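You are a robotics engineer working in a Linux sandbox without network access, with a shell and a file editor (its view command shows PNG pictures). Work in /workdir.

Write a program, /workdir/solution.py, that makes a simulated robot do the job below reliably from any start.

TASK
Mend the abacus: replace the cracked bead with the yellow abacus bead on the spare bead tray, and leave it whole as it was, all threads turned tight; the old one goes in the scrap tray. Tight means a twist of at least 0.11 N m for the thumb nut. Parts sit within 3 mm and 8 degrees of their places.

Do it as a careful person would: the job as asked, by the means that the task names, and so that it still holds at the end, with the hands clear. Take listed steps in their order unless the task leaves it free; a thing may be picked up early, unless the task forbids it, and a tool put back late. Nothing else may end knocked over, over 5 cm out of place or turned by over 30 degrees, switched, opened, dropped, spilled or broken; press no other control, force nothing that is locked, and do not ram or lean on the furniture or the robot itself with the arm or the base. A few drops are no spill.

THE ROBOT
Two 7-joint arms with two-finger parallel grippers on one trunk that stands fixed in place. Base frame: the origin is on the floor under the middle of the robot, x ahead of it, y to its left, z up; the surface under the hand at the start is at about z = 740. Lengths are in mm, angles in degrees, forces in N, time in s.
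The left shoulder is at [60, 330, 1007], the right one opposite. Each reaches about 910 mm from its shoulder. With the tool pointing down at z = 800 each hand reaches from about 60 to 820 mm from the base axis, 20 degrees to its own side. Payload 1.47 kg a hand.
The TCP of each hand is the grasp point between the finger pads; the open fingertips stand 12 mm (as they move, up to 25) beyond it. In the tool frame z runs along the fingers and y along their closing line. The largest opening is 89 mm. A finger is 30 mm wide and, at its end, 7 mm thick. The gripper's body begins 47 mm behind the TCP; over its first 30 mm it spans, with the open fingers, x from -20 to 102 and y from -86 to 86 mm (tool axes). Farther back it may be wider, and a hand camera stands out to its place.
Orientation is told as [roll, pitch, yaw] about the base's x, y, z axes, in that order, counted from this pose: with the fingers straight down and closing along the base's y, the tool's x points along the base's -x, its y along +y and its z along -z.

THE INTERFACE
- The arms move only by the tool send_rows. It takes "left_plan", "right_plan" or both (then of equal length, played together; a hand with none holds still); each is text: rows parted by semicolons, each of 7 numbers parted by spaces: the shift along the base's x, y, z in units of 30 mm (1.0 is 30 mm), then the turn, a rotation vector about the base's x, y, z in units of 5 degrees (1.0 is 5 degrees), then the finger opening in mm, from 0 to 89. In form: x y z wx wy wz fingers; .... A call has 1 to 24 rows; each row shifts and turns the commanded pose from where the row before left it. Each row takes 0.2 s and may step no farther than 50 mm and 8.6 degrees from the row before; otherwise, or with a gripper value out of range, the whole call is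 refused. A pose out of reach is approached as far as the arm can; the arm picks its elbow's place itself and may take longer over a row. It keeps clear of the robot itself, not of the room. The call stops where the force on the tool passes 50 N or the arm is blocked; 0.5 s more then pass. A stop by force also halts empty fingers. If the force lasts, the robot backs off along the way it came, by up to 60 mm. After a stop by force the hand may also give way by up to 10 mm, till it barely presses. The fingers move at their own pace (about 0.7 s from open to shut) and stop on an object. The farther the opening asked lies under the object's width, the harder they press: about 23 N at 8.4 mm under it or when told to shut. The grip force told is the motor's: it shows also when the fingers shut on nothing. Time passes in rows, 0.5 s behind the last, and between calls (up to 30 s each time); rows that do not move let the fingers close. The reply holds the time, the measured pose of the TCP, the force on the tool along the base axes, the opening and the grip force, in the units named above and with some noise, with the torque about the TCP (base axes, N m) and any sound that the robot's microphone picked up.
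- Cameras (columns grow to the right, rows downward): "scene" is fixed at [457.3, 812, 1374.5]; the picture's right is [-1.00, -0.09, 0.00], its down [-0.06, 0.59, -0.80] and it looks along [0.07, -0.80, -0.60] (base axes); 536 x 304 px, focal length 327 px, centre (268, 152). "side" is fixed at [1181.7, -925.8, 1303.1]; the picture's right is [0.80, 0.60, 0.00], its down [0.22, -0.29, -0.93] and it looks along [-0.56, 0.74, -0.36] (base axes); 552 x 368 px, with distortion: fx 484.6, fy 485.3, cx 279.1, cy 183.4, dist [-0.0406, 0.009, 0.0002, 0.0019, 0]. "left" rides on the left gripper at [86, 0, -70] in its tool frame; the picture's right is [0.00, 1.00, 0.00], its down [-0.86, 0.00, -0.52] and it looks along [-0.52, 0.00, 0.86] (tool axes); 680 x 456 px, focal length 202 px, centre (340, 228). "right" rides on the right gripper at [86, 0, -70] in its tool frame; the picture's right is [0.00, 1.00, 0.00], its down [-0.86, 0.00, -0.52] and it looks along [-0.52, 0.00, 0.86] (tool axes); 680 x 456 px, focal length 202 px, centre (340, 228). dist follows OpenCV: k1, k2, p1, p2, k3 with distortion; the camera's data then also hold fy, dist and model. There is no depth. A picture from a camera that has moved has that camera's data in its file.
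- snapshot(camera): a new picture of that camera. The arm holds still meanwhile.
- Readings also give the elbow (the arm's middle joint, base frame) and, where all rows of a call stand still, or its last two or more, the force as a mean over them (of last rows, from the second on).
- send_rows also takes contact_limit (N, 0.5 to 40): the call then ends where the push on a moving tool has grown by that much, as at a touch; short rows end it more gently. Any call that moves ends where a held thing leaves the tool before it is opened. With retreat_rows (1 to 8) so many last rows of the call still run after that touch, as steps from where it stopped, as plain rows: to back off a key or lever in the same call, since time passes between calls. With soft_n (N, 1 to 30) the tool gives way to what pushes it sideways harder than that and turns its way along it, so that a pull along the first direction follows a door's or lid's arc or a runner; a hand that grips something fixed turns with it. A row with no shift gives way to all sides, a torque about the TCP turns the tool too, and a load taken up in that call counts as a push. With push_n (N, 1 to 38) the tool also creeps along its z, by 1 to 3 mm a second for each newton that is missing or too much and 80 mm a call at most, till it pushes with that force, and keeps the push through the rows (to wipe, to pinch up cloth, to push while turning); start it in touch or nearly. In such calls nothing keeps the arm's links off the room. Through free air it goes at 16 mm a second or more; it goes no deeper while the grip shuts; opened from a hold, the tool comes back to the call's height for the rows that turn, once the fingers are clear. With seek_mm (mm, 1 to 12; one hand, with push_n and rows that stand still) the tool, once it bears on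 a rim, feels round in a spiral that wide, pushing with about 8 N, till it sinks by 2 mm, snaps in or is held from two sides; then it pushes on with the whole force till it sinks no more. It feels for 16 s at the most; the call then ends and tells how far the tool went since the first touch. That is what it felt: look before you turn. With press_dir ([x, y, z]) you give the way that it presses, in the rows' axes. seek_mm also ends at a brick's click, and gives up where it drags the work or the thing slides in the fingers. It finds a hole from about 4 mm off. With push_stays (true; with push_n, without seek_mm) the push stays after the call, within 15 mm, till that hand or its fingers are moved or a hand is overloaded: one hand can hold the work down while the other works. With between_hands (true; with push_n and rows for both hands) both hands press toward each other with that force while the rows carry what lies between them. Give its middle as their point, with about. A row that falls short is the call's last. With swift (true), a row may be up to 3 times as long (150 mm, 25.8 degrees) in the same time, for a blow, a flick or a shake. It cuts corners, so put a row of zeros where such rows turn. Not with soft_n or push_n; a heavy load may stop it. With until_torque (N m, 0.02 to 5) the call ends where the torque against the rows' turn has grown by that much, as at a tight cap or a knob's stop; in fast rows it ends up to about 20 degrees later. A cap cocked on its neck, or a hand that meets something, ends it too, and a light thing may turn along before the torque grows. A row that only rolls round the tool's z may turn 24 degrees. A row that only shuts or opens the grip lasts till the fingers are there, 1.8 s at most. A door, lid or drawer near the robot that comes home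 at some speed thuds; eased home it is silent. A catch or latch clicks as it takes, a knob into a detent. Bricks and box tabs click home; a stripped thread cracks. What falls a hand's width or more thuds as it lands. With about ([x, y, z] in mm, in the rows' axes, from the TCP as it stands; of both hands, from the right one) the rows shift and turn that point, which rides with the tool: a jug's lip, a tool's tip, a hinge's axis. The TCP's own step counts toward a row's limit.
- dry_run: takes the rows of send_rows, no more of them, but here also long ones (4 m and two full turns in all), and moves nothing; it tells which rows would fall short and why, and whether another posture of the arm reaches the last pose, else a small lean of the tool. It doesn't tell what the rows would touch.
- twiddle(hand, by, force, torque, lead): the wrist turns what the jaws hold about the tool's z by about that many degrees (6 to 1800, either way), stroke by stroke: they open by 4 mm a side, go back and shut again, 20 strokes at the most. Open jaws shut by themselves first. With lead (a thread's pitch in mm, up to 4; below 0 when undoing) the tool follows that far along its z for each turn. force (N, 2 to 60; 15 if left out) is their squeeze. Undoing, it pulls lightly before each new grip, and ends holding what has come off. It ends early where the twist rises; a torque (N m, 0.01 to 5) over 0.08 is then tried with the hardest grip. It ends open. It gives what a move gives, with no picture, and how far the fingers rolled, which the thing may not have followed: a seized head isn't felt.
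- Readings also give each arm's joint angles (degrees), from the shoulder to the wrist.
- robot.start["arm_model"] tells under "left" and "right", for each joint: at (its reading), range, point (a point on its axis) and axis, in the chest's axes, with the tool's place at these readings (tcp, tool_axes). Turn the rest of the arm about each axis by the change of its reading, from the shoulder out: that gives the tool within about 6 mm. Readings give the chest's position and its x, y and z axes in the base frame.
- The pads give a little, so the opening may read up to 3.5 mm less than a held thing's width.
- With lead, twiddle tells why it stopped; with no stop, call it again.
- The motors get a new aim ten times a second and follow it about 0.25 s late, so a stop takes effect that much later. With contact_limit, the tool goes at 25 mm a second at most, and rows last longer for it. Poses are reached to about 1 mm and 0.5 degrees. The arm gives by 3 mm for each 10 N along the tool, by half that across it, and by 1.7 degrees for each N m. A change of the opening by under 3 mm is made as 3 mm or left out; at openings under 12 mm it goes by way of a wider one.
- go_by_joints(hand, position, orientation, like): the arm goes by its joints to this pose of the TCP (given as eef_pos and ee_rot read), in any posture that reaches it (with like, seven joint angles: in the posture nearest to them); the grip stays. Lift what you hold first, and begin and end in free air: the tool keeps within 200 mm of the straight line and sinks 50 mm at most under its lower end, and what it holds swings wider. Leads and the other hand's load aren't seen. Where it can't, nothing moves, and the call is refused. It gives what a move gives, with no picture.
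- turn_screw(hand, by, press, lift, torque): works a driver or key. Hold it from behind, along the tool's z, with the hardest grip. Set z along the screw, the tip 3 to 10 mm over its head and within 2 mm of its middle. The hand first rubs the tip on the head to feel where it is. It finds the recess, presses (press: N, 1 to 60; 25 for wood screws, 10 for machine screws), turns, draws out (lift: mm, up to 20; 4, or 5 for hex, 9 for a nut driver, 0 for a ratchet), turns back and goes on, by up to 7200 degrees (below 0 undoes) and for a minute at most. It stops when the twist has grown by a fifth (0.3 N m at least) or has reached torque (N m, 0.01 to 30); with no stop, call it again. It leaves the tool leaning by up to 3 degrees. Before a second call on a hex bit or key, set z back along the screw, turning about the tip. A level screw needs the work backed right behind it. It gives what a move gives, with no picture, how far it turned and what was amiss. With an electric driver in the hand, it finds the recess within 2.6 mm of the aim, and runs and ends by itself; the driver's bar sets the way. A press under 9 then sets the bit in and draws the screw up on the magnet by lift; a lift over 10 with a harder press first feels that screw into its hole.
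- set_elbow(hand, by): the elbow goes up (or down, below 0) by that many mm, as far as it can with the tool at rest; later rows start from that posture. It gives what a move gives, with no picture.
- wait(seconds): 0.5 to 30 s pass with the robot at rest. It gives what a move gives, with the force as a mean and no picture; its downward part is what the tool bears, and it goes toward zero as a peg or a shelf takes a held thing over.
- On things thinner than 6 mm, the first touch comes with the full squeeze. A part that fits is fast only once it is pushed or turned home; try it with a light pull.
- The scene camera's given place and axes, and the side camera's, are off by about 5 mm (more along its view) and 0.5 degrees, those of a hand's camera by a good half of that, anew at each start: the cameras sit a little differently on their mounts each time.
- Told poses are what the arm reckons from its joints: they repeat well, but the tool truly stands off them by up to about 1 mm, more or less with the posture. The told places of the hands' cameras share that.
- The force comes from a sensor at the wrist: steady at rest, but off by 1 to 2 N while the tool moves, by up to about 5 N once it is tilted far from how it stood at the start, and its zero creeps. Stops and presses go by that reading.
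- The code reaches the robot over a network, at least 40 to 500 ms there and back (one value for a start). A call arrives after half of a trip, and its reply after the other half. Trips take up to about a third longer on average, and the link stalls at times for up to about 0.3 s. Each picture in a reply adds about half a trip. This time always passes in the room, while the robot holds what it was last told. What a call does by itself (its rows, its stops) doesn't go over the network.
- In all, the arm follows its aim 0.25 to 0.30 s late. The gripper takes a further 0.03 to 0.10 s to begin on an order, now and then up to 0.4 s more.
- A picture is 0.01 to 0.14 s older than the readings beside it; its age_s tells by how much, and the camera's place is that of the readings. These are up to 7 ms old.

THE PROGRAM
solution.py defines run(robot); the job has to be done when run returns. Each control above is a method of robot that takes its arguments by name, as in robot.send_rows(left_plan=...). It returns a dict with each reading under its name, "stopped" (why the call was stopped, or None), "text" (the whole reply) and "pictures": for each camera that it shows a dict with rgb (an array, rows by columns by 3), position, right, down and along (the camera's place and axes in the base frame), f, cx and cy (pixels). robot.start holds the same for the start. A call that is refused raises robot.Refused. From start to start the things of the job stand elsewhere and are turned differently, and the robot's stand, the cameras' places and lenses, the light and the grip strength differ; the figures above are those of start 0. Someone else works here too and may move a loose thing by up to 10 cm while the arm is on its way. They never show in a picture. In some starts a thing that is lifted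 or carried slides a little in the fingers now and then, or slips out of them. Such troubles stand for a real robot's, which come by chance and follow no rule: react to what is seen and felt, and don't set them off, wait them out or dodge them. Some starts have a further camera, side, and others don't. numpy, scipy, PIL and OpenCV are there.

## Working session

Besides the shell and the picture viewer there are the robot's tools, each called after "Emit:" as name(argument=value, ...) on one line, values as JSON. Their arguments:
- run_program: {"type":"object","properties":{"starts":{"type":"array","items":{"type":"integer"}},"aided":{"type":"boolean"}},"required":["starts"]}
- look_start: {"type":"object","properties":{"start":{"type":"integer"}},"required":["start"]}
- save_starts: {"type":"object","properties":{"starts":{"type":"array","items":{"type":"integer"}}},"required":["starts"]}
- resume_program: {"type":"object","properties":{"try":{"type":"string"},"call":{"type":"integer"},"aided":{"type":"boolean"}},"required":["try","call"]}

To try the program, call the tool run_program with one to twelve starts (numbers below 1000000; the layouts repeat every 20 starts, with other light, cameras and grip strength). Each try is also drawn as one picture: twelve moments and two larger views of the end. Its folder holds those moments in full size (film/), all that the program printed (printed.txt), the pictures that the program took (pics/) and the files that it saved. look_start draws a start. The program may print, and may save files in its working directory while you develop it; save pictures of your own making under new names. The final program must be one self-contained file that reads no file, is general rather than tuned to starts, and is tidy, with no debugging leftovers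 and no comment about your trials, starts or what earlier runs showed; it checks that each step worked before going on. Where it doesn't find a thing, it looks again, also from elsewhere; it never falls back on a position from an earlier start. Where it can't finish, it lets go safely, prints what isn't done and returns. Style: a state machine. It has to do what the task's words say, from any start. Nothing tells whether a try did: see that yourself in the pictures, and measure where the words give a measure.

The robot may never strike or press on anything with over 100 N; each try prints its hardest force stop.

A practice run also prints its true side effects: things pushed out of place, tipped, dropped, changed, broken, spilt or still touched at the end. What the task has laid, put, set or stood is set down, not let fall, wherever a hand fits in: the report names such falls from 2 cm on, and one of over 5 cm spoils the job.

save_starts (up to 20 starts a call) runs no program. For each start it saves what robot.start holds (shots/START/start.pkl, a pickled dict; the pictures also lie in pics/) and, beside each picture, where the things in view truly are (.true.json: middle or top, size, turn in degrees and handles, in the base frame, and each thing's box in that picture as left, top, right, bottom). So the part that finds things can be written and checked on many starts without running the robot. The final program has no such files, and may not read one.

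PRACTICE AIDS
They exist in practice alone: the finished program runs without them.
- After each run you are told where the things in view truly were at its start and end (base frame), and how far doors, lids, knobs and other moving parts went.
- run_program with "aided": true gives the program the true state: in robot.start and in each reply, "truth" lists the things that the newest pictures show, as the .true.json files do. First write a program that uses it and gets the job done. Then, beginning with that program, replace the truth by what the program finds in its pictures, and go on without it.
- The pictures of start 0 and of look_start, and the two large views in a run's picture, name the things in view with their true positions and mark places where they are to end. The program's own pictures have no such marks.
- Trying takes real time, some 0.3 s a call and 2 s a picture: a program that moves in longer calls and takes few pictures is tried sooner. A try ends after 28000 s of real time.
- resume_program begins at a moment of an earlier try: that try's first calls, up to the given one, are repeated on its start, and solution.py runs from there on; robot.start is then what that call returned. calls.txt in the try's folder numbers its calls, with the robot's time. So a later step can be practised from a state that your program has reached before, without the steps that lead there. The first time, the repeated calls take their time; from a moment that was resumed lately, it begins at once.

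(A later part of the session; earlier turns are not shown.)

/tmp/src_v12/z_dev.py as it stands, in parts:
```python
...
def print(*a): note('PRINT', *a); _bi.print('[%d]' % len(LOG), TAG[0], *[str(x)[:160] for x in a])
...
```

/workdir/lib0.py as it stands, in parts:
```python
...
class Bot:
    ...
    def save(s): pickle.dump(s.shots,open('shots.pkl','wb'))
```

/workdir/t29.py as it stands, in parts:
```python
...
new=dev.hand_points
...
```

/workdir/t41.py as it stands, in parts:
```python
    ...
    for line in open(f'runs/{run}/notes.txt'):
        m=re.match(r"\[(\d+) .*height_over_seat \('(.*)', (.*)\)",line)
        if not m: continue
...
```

Emit:
run_program(starts=[260,261,262,263,264,265,266,267,268,269,273,275])

```text
start 260: the program ran to its end; ended at 761 s after 503 calls; force stops 0; side effects: none; picture: runs/035_start260/film.png
truly, at the start (base frame, mm): abacus base middle [633.0, -12.0, 830.0], turned -112.0 degrees; blue abacus bead middle [652.0, 34.0, 773.0], turned -112.0 degrees; blue abacus bead middle [652.0, 34.0, 791.0], turned -112.0 degrees; blue abacus bead middle [652.0, 34.0, 809.0], turned -112.0 degrees; blue abacus bead middle [652.0, 34.0, 827.0], turned -112.0 degrees; yellow abacus bead middle [633.0, -12.0, 773.0], turned -112.0 degrees; yellow abacus bead middle [633.0, -12.0, 791.0], turned -112.0 degrees; yellow abacus bead middle [633.0, -12.0, 809.0], turned -112.0 degrees; yellow abacus bead middle [624.0, 404.0, 753.0], turned -104.0 degrees; green abacus bead middle [614.0, -58.0, 773.0], turned -112.0 degrees; green abacus bead middle [614.0, -58.0, 791.0], turned -112.0 degrees; green abacus bead middle [614.0, -58.0, 809.0], turned -112.0 degrees; green abacus bead middle [614.0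, -58.0, 827.0], turned -112.0 degrees; abacus beam middle [633.0, -12.0, 860.0], turned -112.0 degrees; red abacus bead middle [652.0, 34.0, 875.0], turned -112.0 degrees; red abacus bead middle [633.0, -12.0, 875.0], turned -112.0 degrees
truly, at the end (base frame, mm): abacus base middle [630.0, -12.0, 830.0], turned -114.0 degrees; blue abacus bead middle [650.0, 33.0, 773.0], turned -114.0 degrees; blue abacus bead middle [650.0, 33.0, 791.0], turned -114.0 degrees; blue abacus bead middle [650.0, 33.0, 809.0], turned -114.0 degrees; blue abacus bead middle [650.0, 34.0, 827.0], turned -114.0 degrees; yellow abacus bead middle [630.0, -12.0, 773.0], turned -114.0 degrees; yellow abacus bead middle [630.0, -12.0, 791.0], turned -114.0 degrees; yellow abacus bead middle [630.0, -12.0, 809.0], turned -114.0 degrees; yellow abacus bead middle [630.0, -12.0, 827.0], turned -142.0 degrees; green abacus bead middle [609.0, -58.0, 773.0], turned -114.0 degrees; green abacus bead middle [609.0, -58.0, 791.0], turned -114.0 degrees; green abacus bead middle [609.0, -58.0, 809.0], turned -114.0 degrees; green abacus bead middle [609.0, -58.0, 827.0], turned -115.0 degrees; abacus beam middle [629.0, -12.0, 860.0], turned -114.0 degrees; red abacus bead middle [650.0, 33.0, 875.0], turned -114.0 degrees; red abacus bead middle [629.0, -13.0, 875.0], turned -114.0 degrees
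[503] check:thumb nut The abacus is mended: the spare bead is on, the nut is tight and the cracked bead is in the scrap tray.
calls 503 clock 760.9 wall 2805

start 261: the program ran to its end; ended at 821 s after 512 calls; force stops 0; side effects: none; picture: runs/035_start261/film.png
truly, at the start (base frame, mm): abacus base middle [586.0, 15.0, 830.0], turned -63.0 degrees; blue abacus bead middle [564.0, 59.0, 773.0], turned -63.0 degrees; blue abacus bead middle [564.0, 59.0, 791.0], turned -63.0 degrees; blue abacus bead middle [564.0, 59.0, 809.0], turned -63.0 degrees; blue abacus bead middle [564.0, 59.0, 827.0], turned -63.0 degrees; yellow abacus bead middle [586.0, 15.0, 773.0], turned -63.0 degrees; yellow abacus bead middle [586.0, 15.0, 791.0], turned -63.0 degrees; yellow abacus bead middle [586.0, 15.0, 809.0], turned -63.0 degrees; yellow abacus bead middle [644.0, 393.0, 753.0], turned -80.0 degrees; green abacus bead middle [609.0, -30.0, 773.0], turned -63.0 degrees; green abacus bead middle [609.0, -30.0, 791.0], turned -63.0 degrees; green abacus bead middle [609.0, -30.0, 809.0], turned -63.0 degrees; green abacus bead middle [609.0, -30.0, 827.0], turned -63.0 degrees; abacus beam middle [586.0, 15.0, 860.0], turned -63.0 degrees; red abacus bead middle [564.0, 59.0, 875.0], turned -63.0 degrees; red abacus bead middle [586.0, 15.0, 875.0], turned -63.0 degrees
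truly, at the end (base frame, mm): abacus base middle [579.0, 13.0, 830.0], turned -69.0 degrees; blue abacus bead middle [562.0, 60.0, 773.0], turned -70.0 degrees; blue abacus bead middle [562.0, 60.0, 791.0], turned -70.0 degrees; blue abacus bead middle [562.0, 60.0, 809.0], turned -70.0 degrees; blue abacus bead middle [562.0, 61.0, 827.0], turned -70.0 degrees; yellow abacus bead middle [579.0, 13.0, 773.0], turned -69.0 degrees; yellow abacus bead middle [579.0, 13.0, 791.0], turned -69.0 degrees; yellow abacus bead middle [579.0, 13.0, 809.0], turned -69.0 degrees; yellow abacus bead middle [579.0, 14.0, 827.0], turned -54.0 degrees; green abacus bead middle [597.0, -33.0, 773.0], turned -70.0 degrees; green abacus bead middle [597.0, -33.0, 791.0], turned -70.0 degrees; green abacus bead middle [597.0, -33.0, 809.0], turned -69.0 degrees; green abacus bead middle [597.0, -34.0, 827.0], turned -70.0 degrees; abacus beam middle [580.0, 13.0, 860.0], turned -70.0 degrees; red abacus bead middle [562.0, 60.0, 875.0], turned -69.0 degrees; red abacus bead middle [579.0, 13.0, 875.0], turned -69.0 degrees
[512] check:thumb nut The abacus is mended: the spare bead is on, the nut is tight and the cracked bead is in the scrap tray.
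calls 512 clock 820.7 wall 2891

start 262: the program ran to its end; ended at 966 s after 522 calls; force stops 0; side effects: none; picture: runs/035_start262/film.png
truly, at the start (base frame, mm): abacus base middle [570.0, -96.0, 830.0], turned -130.0 degrees; blue abacus bead middle [602.0, -58.0, 773.0], turned -130.0 degrees; blue abacus bead middle [602.0, -58.0, 791.0], turned -130.0 degrees; blue abacus bead middle [602.0, -58.0, 809.0], turned -130.0 degrees; blue abacus bead middle [602.0, -58.0, 827.0], turned -130.0 degrees; yellow abacus bead middle [570.0, -96.0, 773.0], turned -130.0 degrees; yellow abacus bead middle [570.0, -96.0, 791.0], turned -130.0 degrees; yellow abacus bead middle [570.0, -96.0, 809.0], turned -130.0 degrees; yellow abacus bead middle [617.0, 203.0, 753.0], turned -98.0 degrees; green abacus bead middle [537.0, -134.0, 773.0], turned -130.0 degrees; green abacus bead middle [537.0, -134.0, 791.0], turned -130.0 degrees; green abacus bead middle [537.0, -134.0, 809.0], turned -130.0 degrees; green abacus bead middle [537.0, -134.0, 827.0], turned -130.0 degrees; abacus beam middle [570.0, -96.0, 860.0], turned -130.0 degrees; red abacus bead middle [602.0, -58.0, 875.0], turned -130.0 degrees; red abacus bead middle [570.0, -96.0, 875.0], turned -130.0 degrees
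truly, at the end (base frame, mm): abacus base middle [569.0, -94.0, 830.0], turned -132.0 degrees; blue abacus bead middle [603.0, -56.0, 773.0], turned -132.0 degrees; blue abacus bead middle [603.0, -56.0, 791.0], turned -132.0 degrees; blue abacus bead middle [603.0, -56.0, 809.0], turned -132.0 degrees; blue abacus bead middle [603.0, -56.0, 827.0], turned -131.0 degrees; yellow abacus bead middle [569.0, -94.0, 773.0], turned -132.0 degrees; yellow abacus bead middle [569.0, -94.0, 791.0], turned -132.0 degrees; yellow abacus bead middle [569.0, -94.0, 809.0], turned -132.0 degrees; yellow abacus bead middle [569.0, -93.0, 827.0], turned 175.0 degrees; green abacus bead middle [536.0, -131.0, 773.0], turned -132.0 degrees; green abacus bead middle [536.0, -131.0, 791.0], turned -132.0 degrees; green abacus bead middle [536.0, -131.0, 809.0], turned -132.0 degrees; green abacus bead middle [536.0, -131.0, 827.0], turned -132.0 degrees; abacus beam middle [569.0, -94.0, 860.0], turned -132.0 degrees; red abacus bead middle [602.0, -57.0, 875.0], turned -132.0 degrees; red abacus bead middle [569.0, -94.0, 875.0], turned -132.0 degrees
[522] check:thumb nut The abacus is mended: the spare bead is on, the nut is tight and the cracked bead is in the scrap tray.
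calls 522 clock 966.1 wall 3057

start 263: the program ran to its end; ended at 780 s after 530 calls; force stops 0; side effects: none; picture: runs/035_start263/film.png
truly, at the start (base frame, mm): abacus base middle [720.0, 97.0, 830.0], turned -93.0 degrees; blue abacus bead middle [722.0, 147.0, 773.0], turned -93.0 degrees; blue abacus bead middle [722.0, 147.0, 791.0], turned -93.0 degrees; blue abacus bead middle [722.0, 147.0, 809.0], turned -93.0 degrees; blue abacus bead middle [722.0, 147.0, 827.0], turned -93.0 degrees; yellow abacus bead middle [720.0, 97.0, 773.0], turned -93.0 degrees; yellow abacus bead middle [720.0, 97.0, 791.0], turned -93.0 degrees; yellow abacus bead middle [720.0, 97.0, 809.0], turned -93.0 degrees; yellow abacus bead middle [594.0, 382.0, 753.0], turned -66.0 degrees; green abacus bead middle [717.0, 47.0, 773.0], turned -93.0 degrees; green abacus bead middle [717.0, 47.0, 791.0], turned -93.0 degrees; green abacus bead middle [717.0, 47.0, 809.0], turned -93.0 degrees; green abacus bead middle [717.0, 47.0, 827.0], turned -93.0 degrees; abacus beam middle [720.0, 97.0, 860.0], turned -93.0 degrees; red abacus bead middle [722.0, 147.0, 875.0], turned -93.0 degrees; red abacus bead middle [720.0, 97.0, 875.0], turned -93.0 degrees
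truly, at the end (base frame, mm): abacus base middle [720.0, 96.0, 830.0], turned -94.0 degrees; blue abacus bead middle [723.0, 146.0, 773.0], turned -94.0 degrees; blue abacus bead middle [723.0, 146.0, 791.0], turned -94.0 degrees; blue abacus bead middle [723.0, 146.0, 809.0], turned -94.0 degrees; blue abacus bead middle [723.0, 146.0, 827.0], turned -94.0 degrees; yellow abacus bead middle [720.0, 96.0, 773.0], turned -94.0 degrees; yellow abacus bead middle [720.0, 96.0, 791.0], turned -94.0 degrees; yellow abacus bead middle [720.0, 96.0, 809.0], turned -94.0 degrees; yellow abacus bead middle [719.0, 95.0, 827.0], turned -71.0 degrees; green abacus bead middle [716.0, 46.0, 773.0], turned -94.0 degrees; green abacus bead middle [716.0, 46.0, 791.0], turned -94.0 degrees; green abacus bead middle [716.0, 46.0, 809.0], turned -94.0 degrees; green abacus bead middle [716.0, 45.0, 827.0], turned -93.0 degrees; abacus beam middle [719.0, 96.0, 860.0], turned -94.0 degrees; red abacus bead middle [723.0, 146.0, 875.0], turned -95.0 degrees; red abacus bead middle [719.0, 96.0, 875.0], turned -94.0 degrees
[530] check:thumb nut The abacus is mended: the spare bead is on, the nut is tight and the cracked bead is in the scrap tray.
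calls 530 clock 779.6 wall 2905

start 264: the program ran to its end; ended at 950 s after 522 calls; force stops 0; side effects: none; picture: runs/035_start264/film.png
truly, at the start (base frame, mm): abacus base middle [548.0, 178.0, 830.0], turned -107.0 degrees; blue abacus bead middle [563.0, 226.0, 773.0], turned -107.0 degrees; blue abacus bead middle [563.0, 226.0, 791.0], turned -107.0 degrees; blue abacus bead middle [563.0, 226.0, 809.0], turned -107.0 degrees; blue abacus bead middle [563.0, 226.0, 827.0], turned -107.0 degrees; yellow abacus bead middle [548.0, 178.0, 773.0], turned -107.0 degrees; yellow abacus bead middle [548.0, 178.0, 791.0], turned -107.0 degrees; yellow abacus bead middle [548.0, 178.0, 809.0], turned -107.0 degrees; yellow abacus bead middle [491.0, 375.0, 753.0], turned -90.0 degrees; green abacus bead middle [534.0, 130.0, 773.0], turned -107.0 degrees; green abacus bead middle [534.0, 130.0, 791.0], turned -107.0 degrees; green abacus bead middle [534.0, 130.0, 809.0], turned -107.0 degrees; green abacus bead middle [534.0, 130.0, 827.0], turned -107.0 degrees; abacus beam middle [548.0, 178.0, 860.0], turned -107.0 degrees; red abacus bead middle [563.0, 226.0, 875.0], turned -107.0 degrees; red abacus bead middle [548.0, 178.0, 875.0], turned -107.0 degrees
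truly, at the end (base frame, mm): abacus base middle [548.0, 179.0, 830.0], turned -107.0 degrees; blue abacus bead middle [563.0, 227.0, 773.0], turned -107.0 degrees; blue abacus bead middle [563.0, 227.0, 791.0], turned -107.0 degrees; blue abacus bead middle [563.0, 227.0, 809.0], turned -107.0 degrees; blue abacus bead middle [563.0, 227.0, 827.0], turned -107.0 degrees; yellow abacus bead middle [548.0, 179.0, 773.0], turned -107.0 degrees; yellow abacus bead middle [548.0, 179.0, 791.0], turned -107.0 degrees; yellow abacus bead middle [548.0, 179.0, 809.0], turned -107.0 degrees; yellow abacus bead middle [548.0, 179.0, 827.0], turned -127.0 degrees; green abacus bead middle [534.0, 131.0, 773.0], turned -107.0 degrees; green abacus bead middle [534.0, 131.0, 791.0], turned -107.0 degrees; green abacus bead middle [534.0, 131.0, 809.0], turned -107.0 degrees; green abacus bead middle [533.0, 131.0, 827.0], turned -107.0 degrees; abacus beam middle [548.0, 180.0, 860.0], turned -107.0 degrees; red abacus bead middle [563.0, 226.0, 875.0], turned -107.0 degrees; red abacus bead middle [548.0, 179.0, 875.0], turned -107.0 degrees
[242] pick_up:spare bead pick_up: the spare bead has moved
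[522] check:thumb nut The abacus is mended: the spare bead is on, the nut is tight and the cracked bead is in the scrap tray.
calls 522 clock 950.2 wall 3335

start 265: the program ran to its end; ended at 753 s after 496 calls; force stops 0; side effects: none; picture: runs/035_start265/film.png
truly, at the start (base frame, mm): abacus base middle [647.0, 55.0, 830.0], turned -124.0 degrees; blue abacus bead middle [674.0, 96.0, 773.0], turned -124.0 degrees; blue abacus bead middle [674.0, 96.0, 791.0], turned -124.0 degrees; blue abacus bead middle [674.0, 96.0, 809.0], turned -124.0 degrees; blue abacus bead middle [674.0, 96.0, 827.0], turned -124.0 degrees; yellow abacus bead middle [647.0, 55.0, 773.0], turned -124.0 degrees; yellow abacus bead middle [647.0, 55.0, 791.0], turned -124.0 degrees; yellow abacus bead middle [647.0, 55.0, 809.0], turned -124.0 degrees; yellow abacus bead middle [691.0, 388.0, 753.0], turned -120.0 degrees; green abacus bead middle [619.0, 13.0, 773.0], turned -124.0 degrees; green abacus bead middle [619.0, 13.0, 791.0], turned -124.0 degrees; green abacus bead middle [619.0, 13.0, 809.0], turned -124.0 degrees; green abacus bead middle [619.0, 13.0, 827.0], turned -124.0 degrees; abacus beam middle [647.0, 55.0, 860.0], turned -124.0 degrees; red abacus bead middle [674.0, 96.0, 875.0], turned -124.0 degrees; red abacus bead middle [647.0, 55.0, 875.0], turned -124.0 degrees
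truly, at the end (base frame, mm): abacus base middle [647.0, 54.0, 830.0], turned -124.0 degrees; blue abacus bead middle [675.0, 96.0, 773.0], turned -124.0 degrees; blue abacus bead middle [675.0, 96.0, 791.0], turned -124.0 degrees; blue abacus bead middle [675.0, 96.0, 809.0], turned -124.0 degrees; blue abacus bead middle [675.0, 96.0, 827.0], turned -124.0 degrees; yellow abacus bead middle [647.0, 54.0, 773.0], turned -124.0 degrees; yellow abacus bead middle [647.0, 54.0, 791.0], turned -124.0 degrees; yellow abacus bead middle [647.0, 54.0, 809.0], turned -124.0 degrees; yellow abacus bead middle [646.0, 54.0, 827.0], turned -154.0 degrees; green abacus bead middle [619.0, 13.0, 773.0], turned -124.0 degrees; green abacus bead middle [619.0, 13.0, 791.0], turned -124.0 degrees; green abacus bead middle [619.0, 13.0, 809.0], turned -124.0 degrees; green abacus bead middle [619.0, 12.0, 827.0], turned -123.0 degrees; abacus beam middle [647.0, 54.0, 860.0], turned -124.0 degrees; red abacus bead middle [675.0, 96.0, 875.0], turned -124.0 degrees; red abacus bead middle [647.0, 54.0, 875.0], turned -124.0 degrees
[496] check:thumb nut The abacus is mended: the spare bead is on, the nut is tight and the cracked bead is in the scrap tray.
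calls 496 clock 752.7 wall 2521

start 266: the program ran to its end; ended at 797 s after 509 calls; force stops 0; side effects: none; picture: runs/035_start266/film.png
truly, at the start (base frame, mm): abacus base middle [647.0, 189.0, 830.0], turned -110.0 degrees; blue abacus bead middle [664.0, 236.0, 773.0], turned -110.0 degrees; blue abacus bead middle [664.0, 236.0, 791.0], turned -110.0 degrees; blue abacus bead middle [664.0, 236.0, 809.0], turned -110.0 degrees; blue abacus bead middle [664.0, 236.0, 827.0], turned -110.0 degrees; yellow abacus bead middle [647.0, 189.0, 773.0], turned -110.0 degrees; yellow abacus bead middle [647.0, 189.0, 791.0], turned -110.0 degrees; yellow abacus bead middle [647.0, 189.0, 809.0], turned -110.0 degrees; yellow abacus bead middle [623.0, 431.0, 753.0], turned -111.0 degrees; green abacus bead middle [630.0, 142.0, 773.0], turned -110.0 degrees; green abacus bead middle [630.0, 142.0, 791.0], turned -110.0 degrees; green abacus bead middle [630.0, 142.0, 809.0], turned -110.0 degrees; green abacus bead middle [630.0, 142.0, 827.0], turned -110.0 degrees; abacus beam middle [647.0, 189.0, 860.0], turned -110.0 degrees; red abacus bead middle [664.0, 236.0, 875.0], turned -110.0 degrees; red abacus bead middle [647.0, 189.0, 875.0], turned -110.0 degrees
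truly, at the end (base frame, mm): abacus base middle [646.0, 190.0, 830.0], turned -110.0 degrees; blue abacus bead middle [663.0, 237.0, 773.0], turned -110.0 degrees; blue abacus bead middle [663.0, 237.0, 791.0], turned -110.0 degrees; blue abacus bead middle [663.0, 237.0, 809.0], turned -110.0 degrees; blue abacus bead middle [663.0, 237.0, 827.0], turned -110.0 degrees; yellow abacus bead middle [646.0, 190.0, 773.0], turned -110.0 degrees; yellow abacus bead middle [646.0, 190.0, 791.0], turned -110.0 degrees; yellow abacus bead middle [646.0, 190.0, 809.0], turned -110.0 degrees; yellow abacus bead middle [646.0, 190.0, 827.0], turned -146.0 degrees; green abacus bead middle [629.0, 143.0, 773.0], turned -110.0 degrees; green abacus bead middle [629.0, 143.0, 791.0], turned -110.0 degrees; green abacus bead middle [629.0, 143.0, 809.0], turned -110.0 degrees; green abacus bead middle [629.0, 142.0, 827.0], turned -109.0 degrees; abacus beam middle [646.0, 190.0, 860.0], turned -110.0 degrees; red abacus bead middle [663.0, 237.0, 875.0], turned -110.0 degrees; red abacus bead middle [646.0, 189.0, 875.0], turned -110.0 degrees
[509] check:thumb nut The abacus is mended: the spare bead is on, the nut is tight and the cracked bead is in the scrap tray.
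calls 509 clock 796.5 wall 2820

start 267: the program ran to its end; ended at 824 s after 491 calls; force stops 0; side effects: none; picture: runs/035_start267/film.png
truly, at the start (base frame, mm): abacus base middle [545.0, -53.0, 830.0], turned -157.0 degrees; blue abacus bead middle [591.0, -34.0, 773.0], turned -157.0 degrees; blue abacus bead middle [591.0, -34.0, 791.0], turned -157.0 degrees; blue abacus bead middle [591.0, -34.0, 809.0], turned -157.0 degrees; blue abacus bead middle [591.0, -34.0, 827.0], turned -157.0 degrees; yellow abacus bead middle [545.0, -53.0, 773.0], turned -157.0 degrees; yellow abacus bead middle [545.0, -53.0, 791.0], turned -157.0 degrees; yellow abacus bead middle [545.0, -53.0, 809.0], turned -157.0 degrees; yellow abacus bead middle [585.0, 300.0, 753.0], turned -76.0 degrees; green abacus bead middle [498.0, -72.0, 773.0], turned -157.0 degrees; green abacus bead middle [498.0, -72.0, 791.0], turned -157.0 degrees; green abacus bead middle [498.0, -72.0, 809.0], turned -157.0 degrees; green abacus bead middle [498.0, -72.0, 827.0], turned -157.0 degrees; abacus beam middle [545.0, -53.0, 860.0], turned -157.0 degrees; red abacus bead middle [591.0, -34.0, 875.0], turned -157.0 degrees; red abacus bead middle [545.0, -53.0, 875.0], turned -157.0 degrees
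truly, at the end (base frame, mm): abacus base middle [545.0, -53.0, 830.0], turned -157.0 degrees; blue abacus bead middle [591.0, -33.0, 773.0], turned -157.0 degrees; blue abacus bead middle [591.0, -33.0, 791.0], turned -157.0 degrees; blue abacus bead middle [591.0, -33.0, 809.0], turned -157.0 degrees; blue abacus bead middle [591.0, -33.0, 827.0], turned -158.0 degrees; yellow abacus bead middle [545.0, -53.0, 773.0], turned -157.0 degrees; yellow abacus bead middle [545.0, -53.0, 791.0], turned -157.0 degrees; yellow abacus bead middle [545.0, -53.0, 809.0], turned -157.0 degrees; yellow abacus bead middle [545.0, -52.0, 827.0], turned -141.0 degrees; green abacus bead middle [499.0, -72.0, 773.0], turned -157.0 degrees; green abacus bead middle [499.0, -72.0, 791.0], turned -157.0 degrees; green abacus bead middle [499.0, -72.0, 809.0], turned -157.0 degrees; green abacus bead middle [499.0, -72.0, 827.0], turned -157.0 degrees; abacus beam middle [545.0, -52.0, 860.0], turned -157.0 degrees; red abacus bead middle [591.0, -33.0, 875.0], turned -157.0 degrees; red abacus bead middle [545.0, -53.0, 875.0], turned -157.0 degrees
[491] check:thumb nut The abacus is mended: the spare bead is on, the nut is tight and the cracked bead is in the scrap tray.
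calls 491 clock 823.5 wall 2702

start 268: the program ran to its end; ended at 769 s after 518 calls; force stops 0; side effects: none; picture: runs/035_start268/film.png
truly, at the start (base frame, mm): abacus base middle [573.0, 40.0, 830.0], turned -118.0 degrees; blue abacus bead middle [596.0, 84.0, 773.0], turned -118.0 degrees; blue abacus bead middle [596.0, 84.0, 791.0], turned -118.0 degrees; blue abacus bead middle [596.0, 84.0, 809.0], turned -118.0 degrees; blue abacus bead middle [596.0, 84.0, 827.0], turned -118.0 degrees; yellow abacus bead middle [573.0, 40.0, 773.0], turned -118.0 degrees; yellow abacus bead middle [573.0, 40.0, 791.0], turned -118.0 degrees; yellow abacus bead middle [573.0, 40.0, 809.0], turned -118.0 degrees; yellow abacus bead middle [576.0, 379.0, 753.0], turned -63.0 degrees; green abacus bead middle [549.0, -4.0, 773.0], turned -118.0 degrees; green abacus bead middle [549.0, -4.0, 791.0], turned -118.0 degrees; green abacus bead middle [549.0, -4.0, 809.0], turned -118.0 degrees; green abacus bead middle [549.0, -4.0, 827.0], turned -118.0 degrees; abacus beam middle [573.0, 40.0, 860.0], turned -118.0 degrees; red abacus bead middle [596.0, 84.0, 875.0], turned -118.0 degrees; red abacus bead middle [573.0, 40.0, 875.0], turned -118.0 degrees
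truly, at the end (base frame, mm): abacus base middle [571.0, 40.0, 830.0], turned -120.0 degrees; blue abacus bead middle [596.0, 83.0, 773.0], turned -120.0 degrees; blue abacus bead middle [596.0, 83.0, 791.0], turned -120.0 degrees; blue abacus bead middle [596.0, 83.0, 809.0], turned -120.0 degrees; blue abacus bead middle [596.0, 83.0, 827.0], turned -121.0 degrees; yellow abacus bead middle [571.0, 40.0, 773.0], turned -121.0 degrees; yellow abacus bead middle [571.0, 40.0, 791.0], turned -121.0 degrees; yellow abacus bead middle [571.0, 40.0, 809.0], turned -121.0 degrees; yellow abacus bead middle [571.0, 41.0, 827.0], turned -95.0 degrees; green abacus bead middle [546.0, -3.0, 773.0], turned -120.0 degrees; green abacus bead middle [546.0, -3.0, 791.0], turned -120.0 degrees; green abacus bead middle [546.0, -3.0, 809.0], turned -120.0 degrees; green abacus bead middle [546.0, -3.0, 827.0], turned -120.0 degrees; abacus beam middle [571.0, 40.0, 860.0], turned -120.0 degrees; red abacus bead middle [596.0, 83.0, 875.0], turned -121.0 degrees; red abacus bead middle [571.0, 40.0, 875.0], turned -121.0 degrees
[518] check:thumb nut The abacus is mended: the spare bead is on, the nut is tight and the cracked bead is in the scrap tray.
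calls 518 clock 769.1 wall 2831

start 269: the program ran to its end; ended at 696 s after 502 calls; force stops 0; side effects: none; picture: runs/035_start269/film.png
truly, at the start (base frame, mm): abacus base middle [543.0, 162.0, 830.0], turned -77.0 degrees; blue abacus bead middle [532.0, 211.0, 773.0], turned -77.0 degrees; blue abacus bead middle [532.0, 211.0, 791.0], turned -77.0 degrees; blue abacus bead middle [532.0, 211.0, 809.0], turned -77.0 degrees; blue abacus bead middle [532.0, 211.0, 827.0], turned -77.0 degrees; yellow abacus bead middle [543.0, 162.0, 773.0], turned -77.0 degrees; yellow abacus bead middle [543.0, 162.0, 791.0], turned -77.0 degrees; yellow abacus bead middle [543.0, 162.0, 809.0], turned -77.0 degrees; yellow abacus bead middle [522.0, 423.0, 753.0], turned -52.0 degrees; green abacus bead middle [554.0, 114.0, 773.0], turned -77.0 degrees; green abacus bead middle [554.0, 114.0, 791.0], turned -77.0 degrees; green abacus bead middle [554.0, 114.0, 809.0], turned -77.0 degrees; green abacus bead middle [554.0, 114.0, 827.0], turned -77.0 degrees; abacus beam middle [543.0, 162.0, 860.0], turned -77.0 degrees; red abacus bead middle [532.0, 211.0, 875.0], turned -77.0 degrees; red abacus bead middle [543.0, 162.0, 875.0], turned -77.0 degrees
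truly, at the end (base frame, mm): abacus base middle [540.0, 162.0, 830.0], turned -79.0 degrees; blue abacus bead middle [530.0, 211.0, 773.0], turned -79.0 degrees; blue abacus bead middle [530.0, 211.0, 791.0], turned -79.0 degrees; blue abacus bead middle [530.0, 211.0, 809.0], turned -79.0 degrees; blue abacus bead middle [530.0, 212.0, 827.0], turned -79.0 degrees; yellow abacus bead middle [540.0, 162.0, 773.0], turned -79.0 degrees; yellow abacus bead middle [540.0, 162.0, 791.0], turned -79.0 degrees; yellow abacus bead middle [540.0, 162.0, 809.0], turned -79.0 degrees; yellow abacus bead middle [541.0, 162.0, 827.0], turned -60.0 degrees; green abacus bead middle [550.0, 113.0, 773.0], turned -79.0 degrees; green abacus bead middle [550.0, 113.0, 791.0], turned -79.0 degrees; green abacus bead middle [550.0, 113.0, 809.0], turned -79.0 degrees; green abacus bead middle [550.0, 113.0, 827.0], turned -78.0 degrees; abacus beam middle [540.0, 162.0, 860.0], turned -79.0 degrees; red abacus bead middle [530.0, 211.0, 875.0], turned -79.0 degrees; red abacus bead middle [540.0, 163.0, 875.0], turned -79.0 degrees
[502] check:thumb nut The abacus is mended: the spare bead is on, the nut is tight and the cracked bead is in the scrap tray.
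calls 502 clock 696.3 wall 2417

start 273: the program ran to its end; ended at 964 s after 541 calls; force stops 0; side effects: none; picture: runs/035_start273/film.png
truly, at the start (base frame, mm): abacus base middle [627.0, -65.0, 830.0], turned -62.0 degrees; blue abacus bead middle [603.0, -21.0, 773.0], turned -62.0 degrees; blue abacus bead middle [603.0, -21.0, 791.0], turned -62.0 degrees; blue abacus bead middle [603.0, -21.0, 809.0], turned -62.0 degrees; blue abacus bead middle [603.0, -21.0, 827.0], turned -62.0 degrees; yellow abacus bead middle [627.0, -65.0, 773.0], turned -62.0 degrees; yellow abacus bead middle [627.0, -65.0, 791.0], turned -62.0 degrees; yellow abacus bead middle [627.0, -65.0, 809.0], turned -62.0 degrees; yellow abacus bead middle [700.0, 299.0, 753.0], turned -97.0 degrees; green abacus bead middle [650.0, -109.0, 773.0], turned -62.0 degrees; green abacus bead middle [650.0, -109.0, 791.0], turned -62.0 degrees; green abacus bead middle [650.0, -109.0, 809.0], turned -62.0 degrees; green abacus bead middle [650.0, -109.0, 827.0], turned -62.0 degrees; abacus beam middle [627.0, -65.0, 860.0], turned -62.0 degrees; red abacus bead middle [603.0, -21.0, 875.0], turned -62.0 degrees; red abacus bead middle [627.0, -65.0, 875.0], turned -62.0 degrees
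truly, at the end (base frame, mm): abacus base middle [627.0, -66.0, 830.0], turned -62.0 degrees; blue abacus bead middle [603.0, -22.0, 773.0], turned -62.0 degrees; blue abacus bead middle [603.0, -22.0, 791.0], turned -62.0 degrees; blue abacus bead middle [603.0, -22.0, 809.0], turned -62.0 degrees; blue abacus bead middle [603.0, -22.0, 827.0], turned -62.0 degrees; yellow abacus bead middle [627.0, -66.0, 773.0], turned -62.0 degrees; yellow abacus bead middle [627.0, -66.0, 791.0], turned -62.0 degrees; yellow abacus bead middle [627.0, -66.0, 809.0], turned -62.0 degrees; yellow abacus bead middle [627.0, -66.0, 827.0], turned -70.0 degrees; green abacus bead middle [650.0, -110.0, 773.0], turned -62.0 degrees; green abacus bead middle [650.0, -110.0, 791.0], turned -62.0 degrees; green abacus bead middle [650.0, -110.0, 809.0], turned -62.0 degrees; green abacus bead middle [650.0, -110.0, 827.0], turned -62.0 degrees; abacus beam middle [626.0, -66.0, 860.0], turned -62.0 degrees; red abacus bead middle [603.0, -22.0, 875.0], turned -62.0 degrees; red abacus bead middle [626.0, -66.0, 875.0], turned -62.0 degrees
[294] pick_up:beam pick_up: the beam has moved
[541] check:thumb nut The abacus is mended: the spare bead is on, the nut is tight and the cracked bead is in the scrap tray.
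calls 541 clock 964.1 wall 3094

start 275: the program ran to its end; ended at 773 s after 525 calls; force stops 0; side effects: none; picture: runs/035_start275/film.png
truly, at the start (base frame, mm): abacus base middle [626.0, -78.0, 830.0], turned -104.0 degrees; blue abacus bead middle [638.0, -30.0, 773.0], turned -104.0 degrees; blue abacus bead middle [638.0, -30.0, 791.0], turned -104.0 degrees; blue abacus bead middle [638.0, -30.0, 809.0], turned -104.0 degrees; blue abacus bead middle [638.0, -30.0, 827.0], turned -104.0 degrees; yellow abacus bead middle [626.0, -78.0, 773.0], turned -104.0 degrees; yellow abacus bead middle [626.0, -78.0, 791.0], turned -104.0 degrees; yellow abacus bead middle [626.0, -78.0, 809.0], turned -104.0 degrees; yellow abacus bead middle [653.0, 146.0, 753.0], turned -95.0 degrees; green abacus bead middle [614.0, -127.0, 773.0], turned -104.0 degrees; green abacus bead middle [614.0, -127.0, 791.0], turned -104.0 degrees; green abacus bead middle [614.0, -127.0, 809.0], turned -104.0 degrees; green abacus bead middle [614.0, -127.0, 827.0], turned -104.0 degrees; abacus beam middle [626.0, -78.0, 860.0], turned -104.0 degrees; red abacus bead middle [638.0, -30.0, 875.0], turned -104.0 degrees; red abacus bead middle [626.0, -78.0, 875.0], turned -104.0 degrees
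truly, at the end (base frame, mm): abacus base middle [623.0, -77.0, 830.0], turned -103.0 degrees; blue abacus bead middle [633.0, -28.0, 773.0], turned -103.0 degrees; blue abacus bead middle [633.0, -28.0, 791.0], turned -103.0 degrees; blue abacus bead middle [633.0, -28.0, 809.0], turned -103.0 degrees; blue abacus bead middle [634.0, -28.0, 827.0], turned -103.0 degrees; yellow abacus bead middle [623.0, -77.0, 773.0], turned -103.0 degrees; yellow abacus bead middle [623.0, -77.0, 791.0], turned -103.0 degrees; yellow abacus bead middle [623.0, -77.0, 809.0], turned -103.0 degrees; yellow abacus bead middle [623.0, -77.0, 827.0], turned -108.0 degrees; green abacus bead middle [612.0, -125.0, 773.0], turned -102.0 degrees; green abacus bead middle [612.0, -125.0, 791.0], turned -102.0 degrees; green abacus bead middle [612.0, -125.0, 809.0], turned -102.0 degrees; green abacus bead middle [612.0, -126.0, 827.0], turned -101.0 degrees; abacus beam middle [623.0, -77.0, 860.0], turned -102.0 degrees; red abacus bead middle [634.0, -28.0, 875.0], turned -102.0 degrees; red abacus bead middle [623.0, -77.0, 875.0], turned -103.0 degrees
[525] check:thumb nut The abacus is mended: the spare bead is on, the nut is tight and the cracked bead is in the scrap tray.
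calls 525 clock 773.3 wall 2827
```

View /workdir/runs/035_start263/film.png

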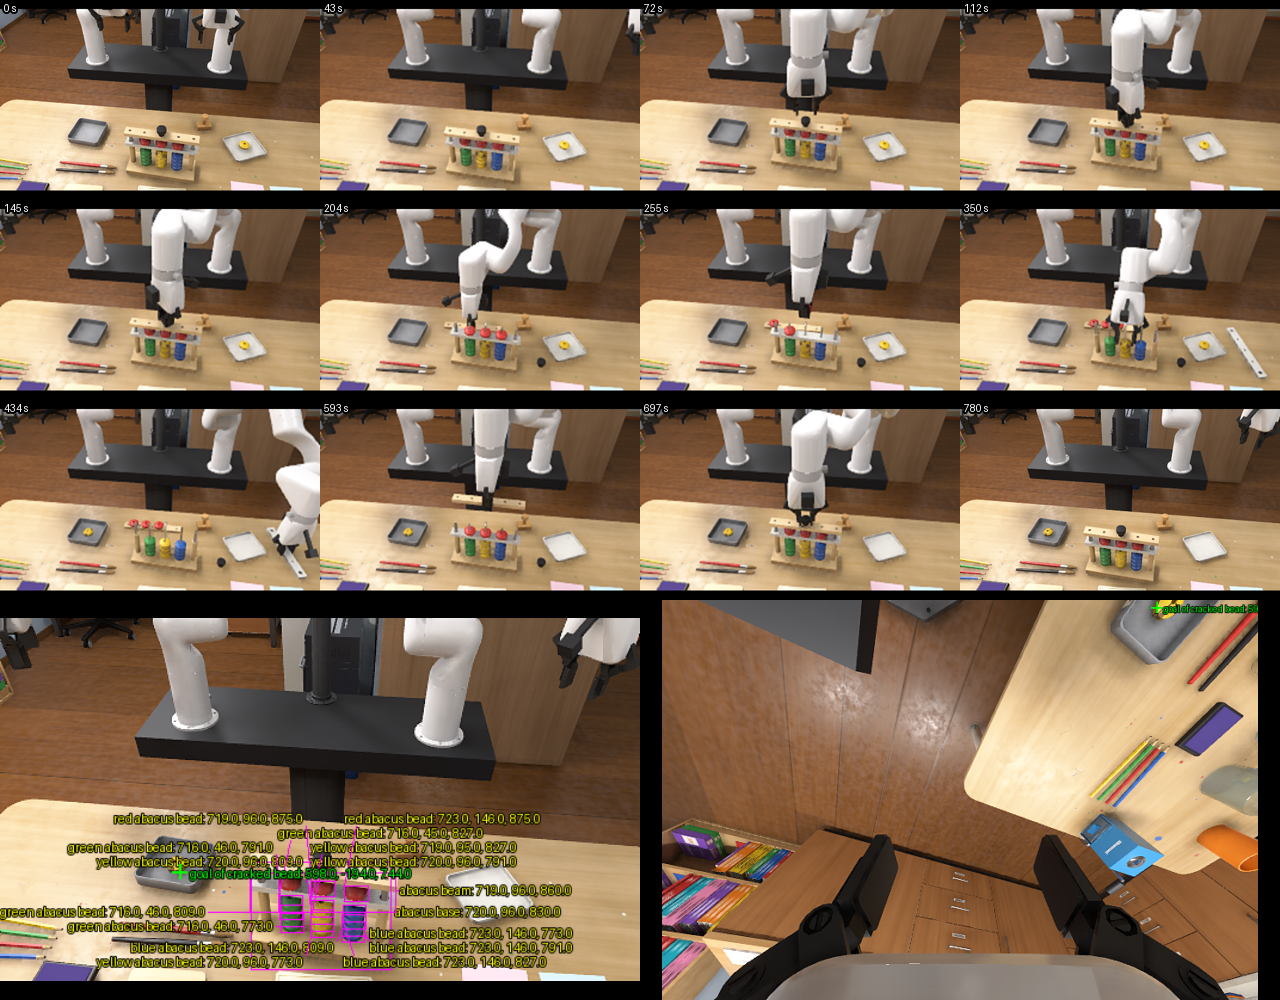

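```bash
cd /workdir && ls runs/035_start263 runs/035_start263/film && cat summ.py && tail -3 runs/035_start261/printed.txt
```

```text
runs/035_start263:
calls.txt
film
film.png
log.pkl
notes.txt
pics
printed.txt
solution.py

runs/035_start263/film:
00_0s.png
01_43s.png
02_72s.png
03_112s.png
04_145s.png
05_204s.png
06_255s.png
07_350s.png
08_434s.png
09_593s.png
10_697s.png
11_780s.png
import json,glob,pickle
for s in range(20):
    T={}
    for f in glob.glob(f'shots/{s}/pics/*.true.json'):
        for t in json.load(open(f))['things']:
            T[(t['name'],tuple(t['centre']))]=t
    d=pickle.load(open(f'shots/{s}/start.pkl','rb'))
    print('=====',s,list(d['pictures']),d['left_eef_pos'],d['right_eef_pos'],d['chest position'], d['left_ee_rot'], d['right_ee_rot'], [ (p['f'],p['rgb'].shape) for p in d['pictures'].values()])
    from collections import defaultdict
    G=defaultdict(list)
    for (n,c),t in sorted(T.items()):
        G[(n,c[0],c[1],tuple(t['size']),t['yaw'])].append(c[2])
    for k,v in G.items(): print('  ',k,v)
[512] check:thumb nut The abacus is mended: the spare bead is on, the nut is tight and the cracked bead is in the scrap tray.
calls 512 clock 820.7 wall 2891
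```

```bash
cd /workdir && cat > endsheet.py <<'E'
import sys, glob, pickle, numpy as np
from PIL import Image, ImageDraw
ims=[]
for d in sorted(glob.glob(f'runs/{sys.argv[1]}_start*')):
    f=sorted(glob.glob(d+'/film/*.png'))[-1]
    im=Image.open(f).convert('RGB'); w,h=im.size
    im=im.resize((536,int(h*536/w)))
    ImageDraw.Draw(im).text((4,4),d.split('/')[-1],fill=(255,255,0)); ims.append(im)
H=max(i.size[1] for i in ims)
S=Image.new('RGB',(536*3,H*((len(ims)+2)//3)))
for k,i in enumerate(ims): S.paste(i,(k%3*536,k//3*H))
S.save('v/end_%s.png'%sys.argv[1]); print(S.size)
E
python3 endsheet.py 035; for d in runs/035_*; do echo $d $(grep ' roll -2 ' $d/notes.txt | tail -2 | sed 's/.*Tz//' | tr '\n' ' ') $(grep height_over_seat $d/notes.txt | tail -1 | sed 's/.*height_over_seat//'); done
```

```text
(1608, 1340)
runs/035_start260 0.15 0.24 ('thumb nut', -1.0)
runs/035_start261 0.15 0.24 ('thumb nut', 0.0)
runs/035_start262 0.13 0.20 ('thumb nut', 0.0)
runs/035_start263 0.16 0.18 ('thumb nut', -0.5)
runs/035_start264 0.28 0.36 ('thumb nut', 0.0)
runs/035_start265 0.19 0.28 ('thumb nut', 0.0)
runs/035_start266 0.28 0.29 ('thumb nut', 0.5)
runs/035_start267 0.18 0.27 ('thumb nut', -0.5)
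runs/035_start268 0.28 0.25 ('thumb nut', 0.5)
runs/035_start269 0.19 0.31 ('thumb nut', 0.0)
runs/035_start273 0.22 0.34 ('thumb nut', -0.5)
runs/035_start275 0.22 0.27 ('thumb nut', 0.0)
```

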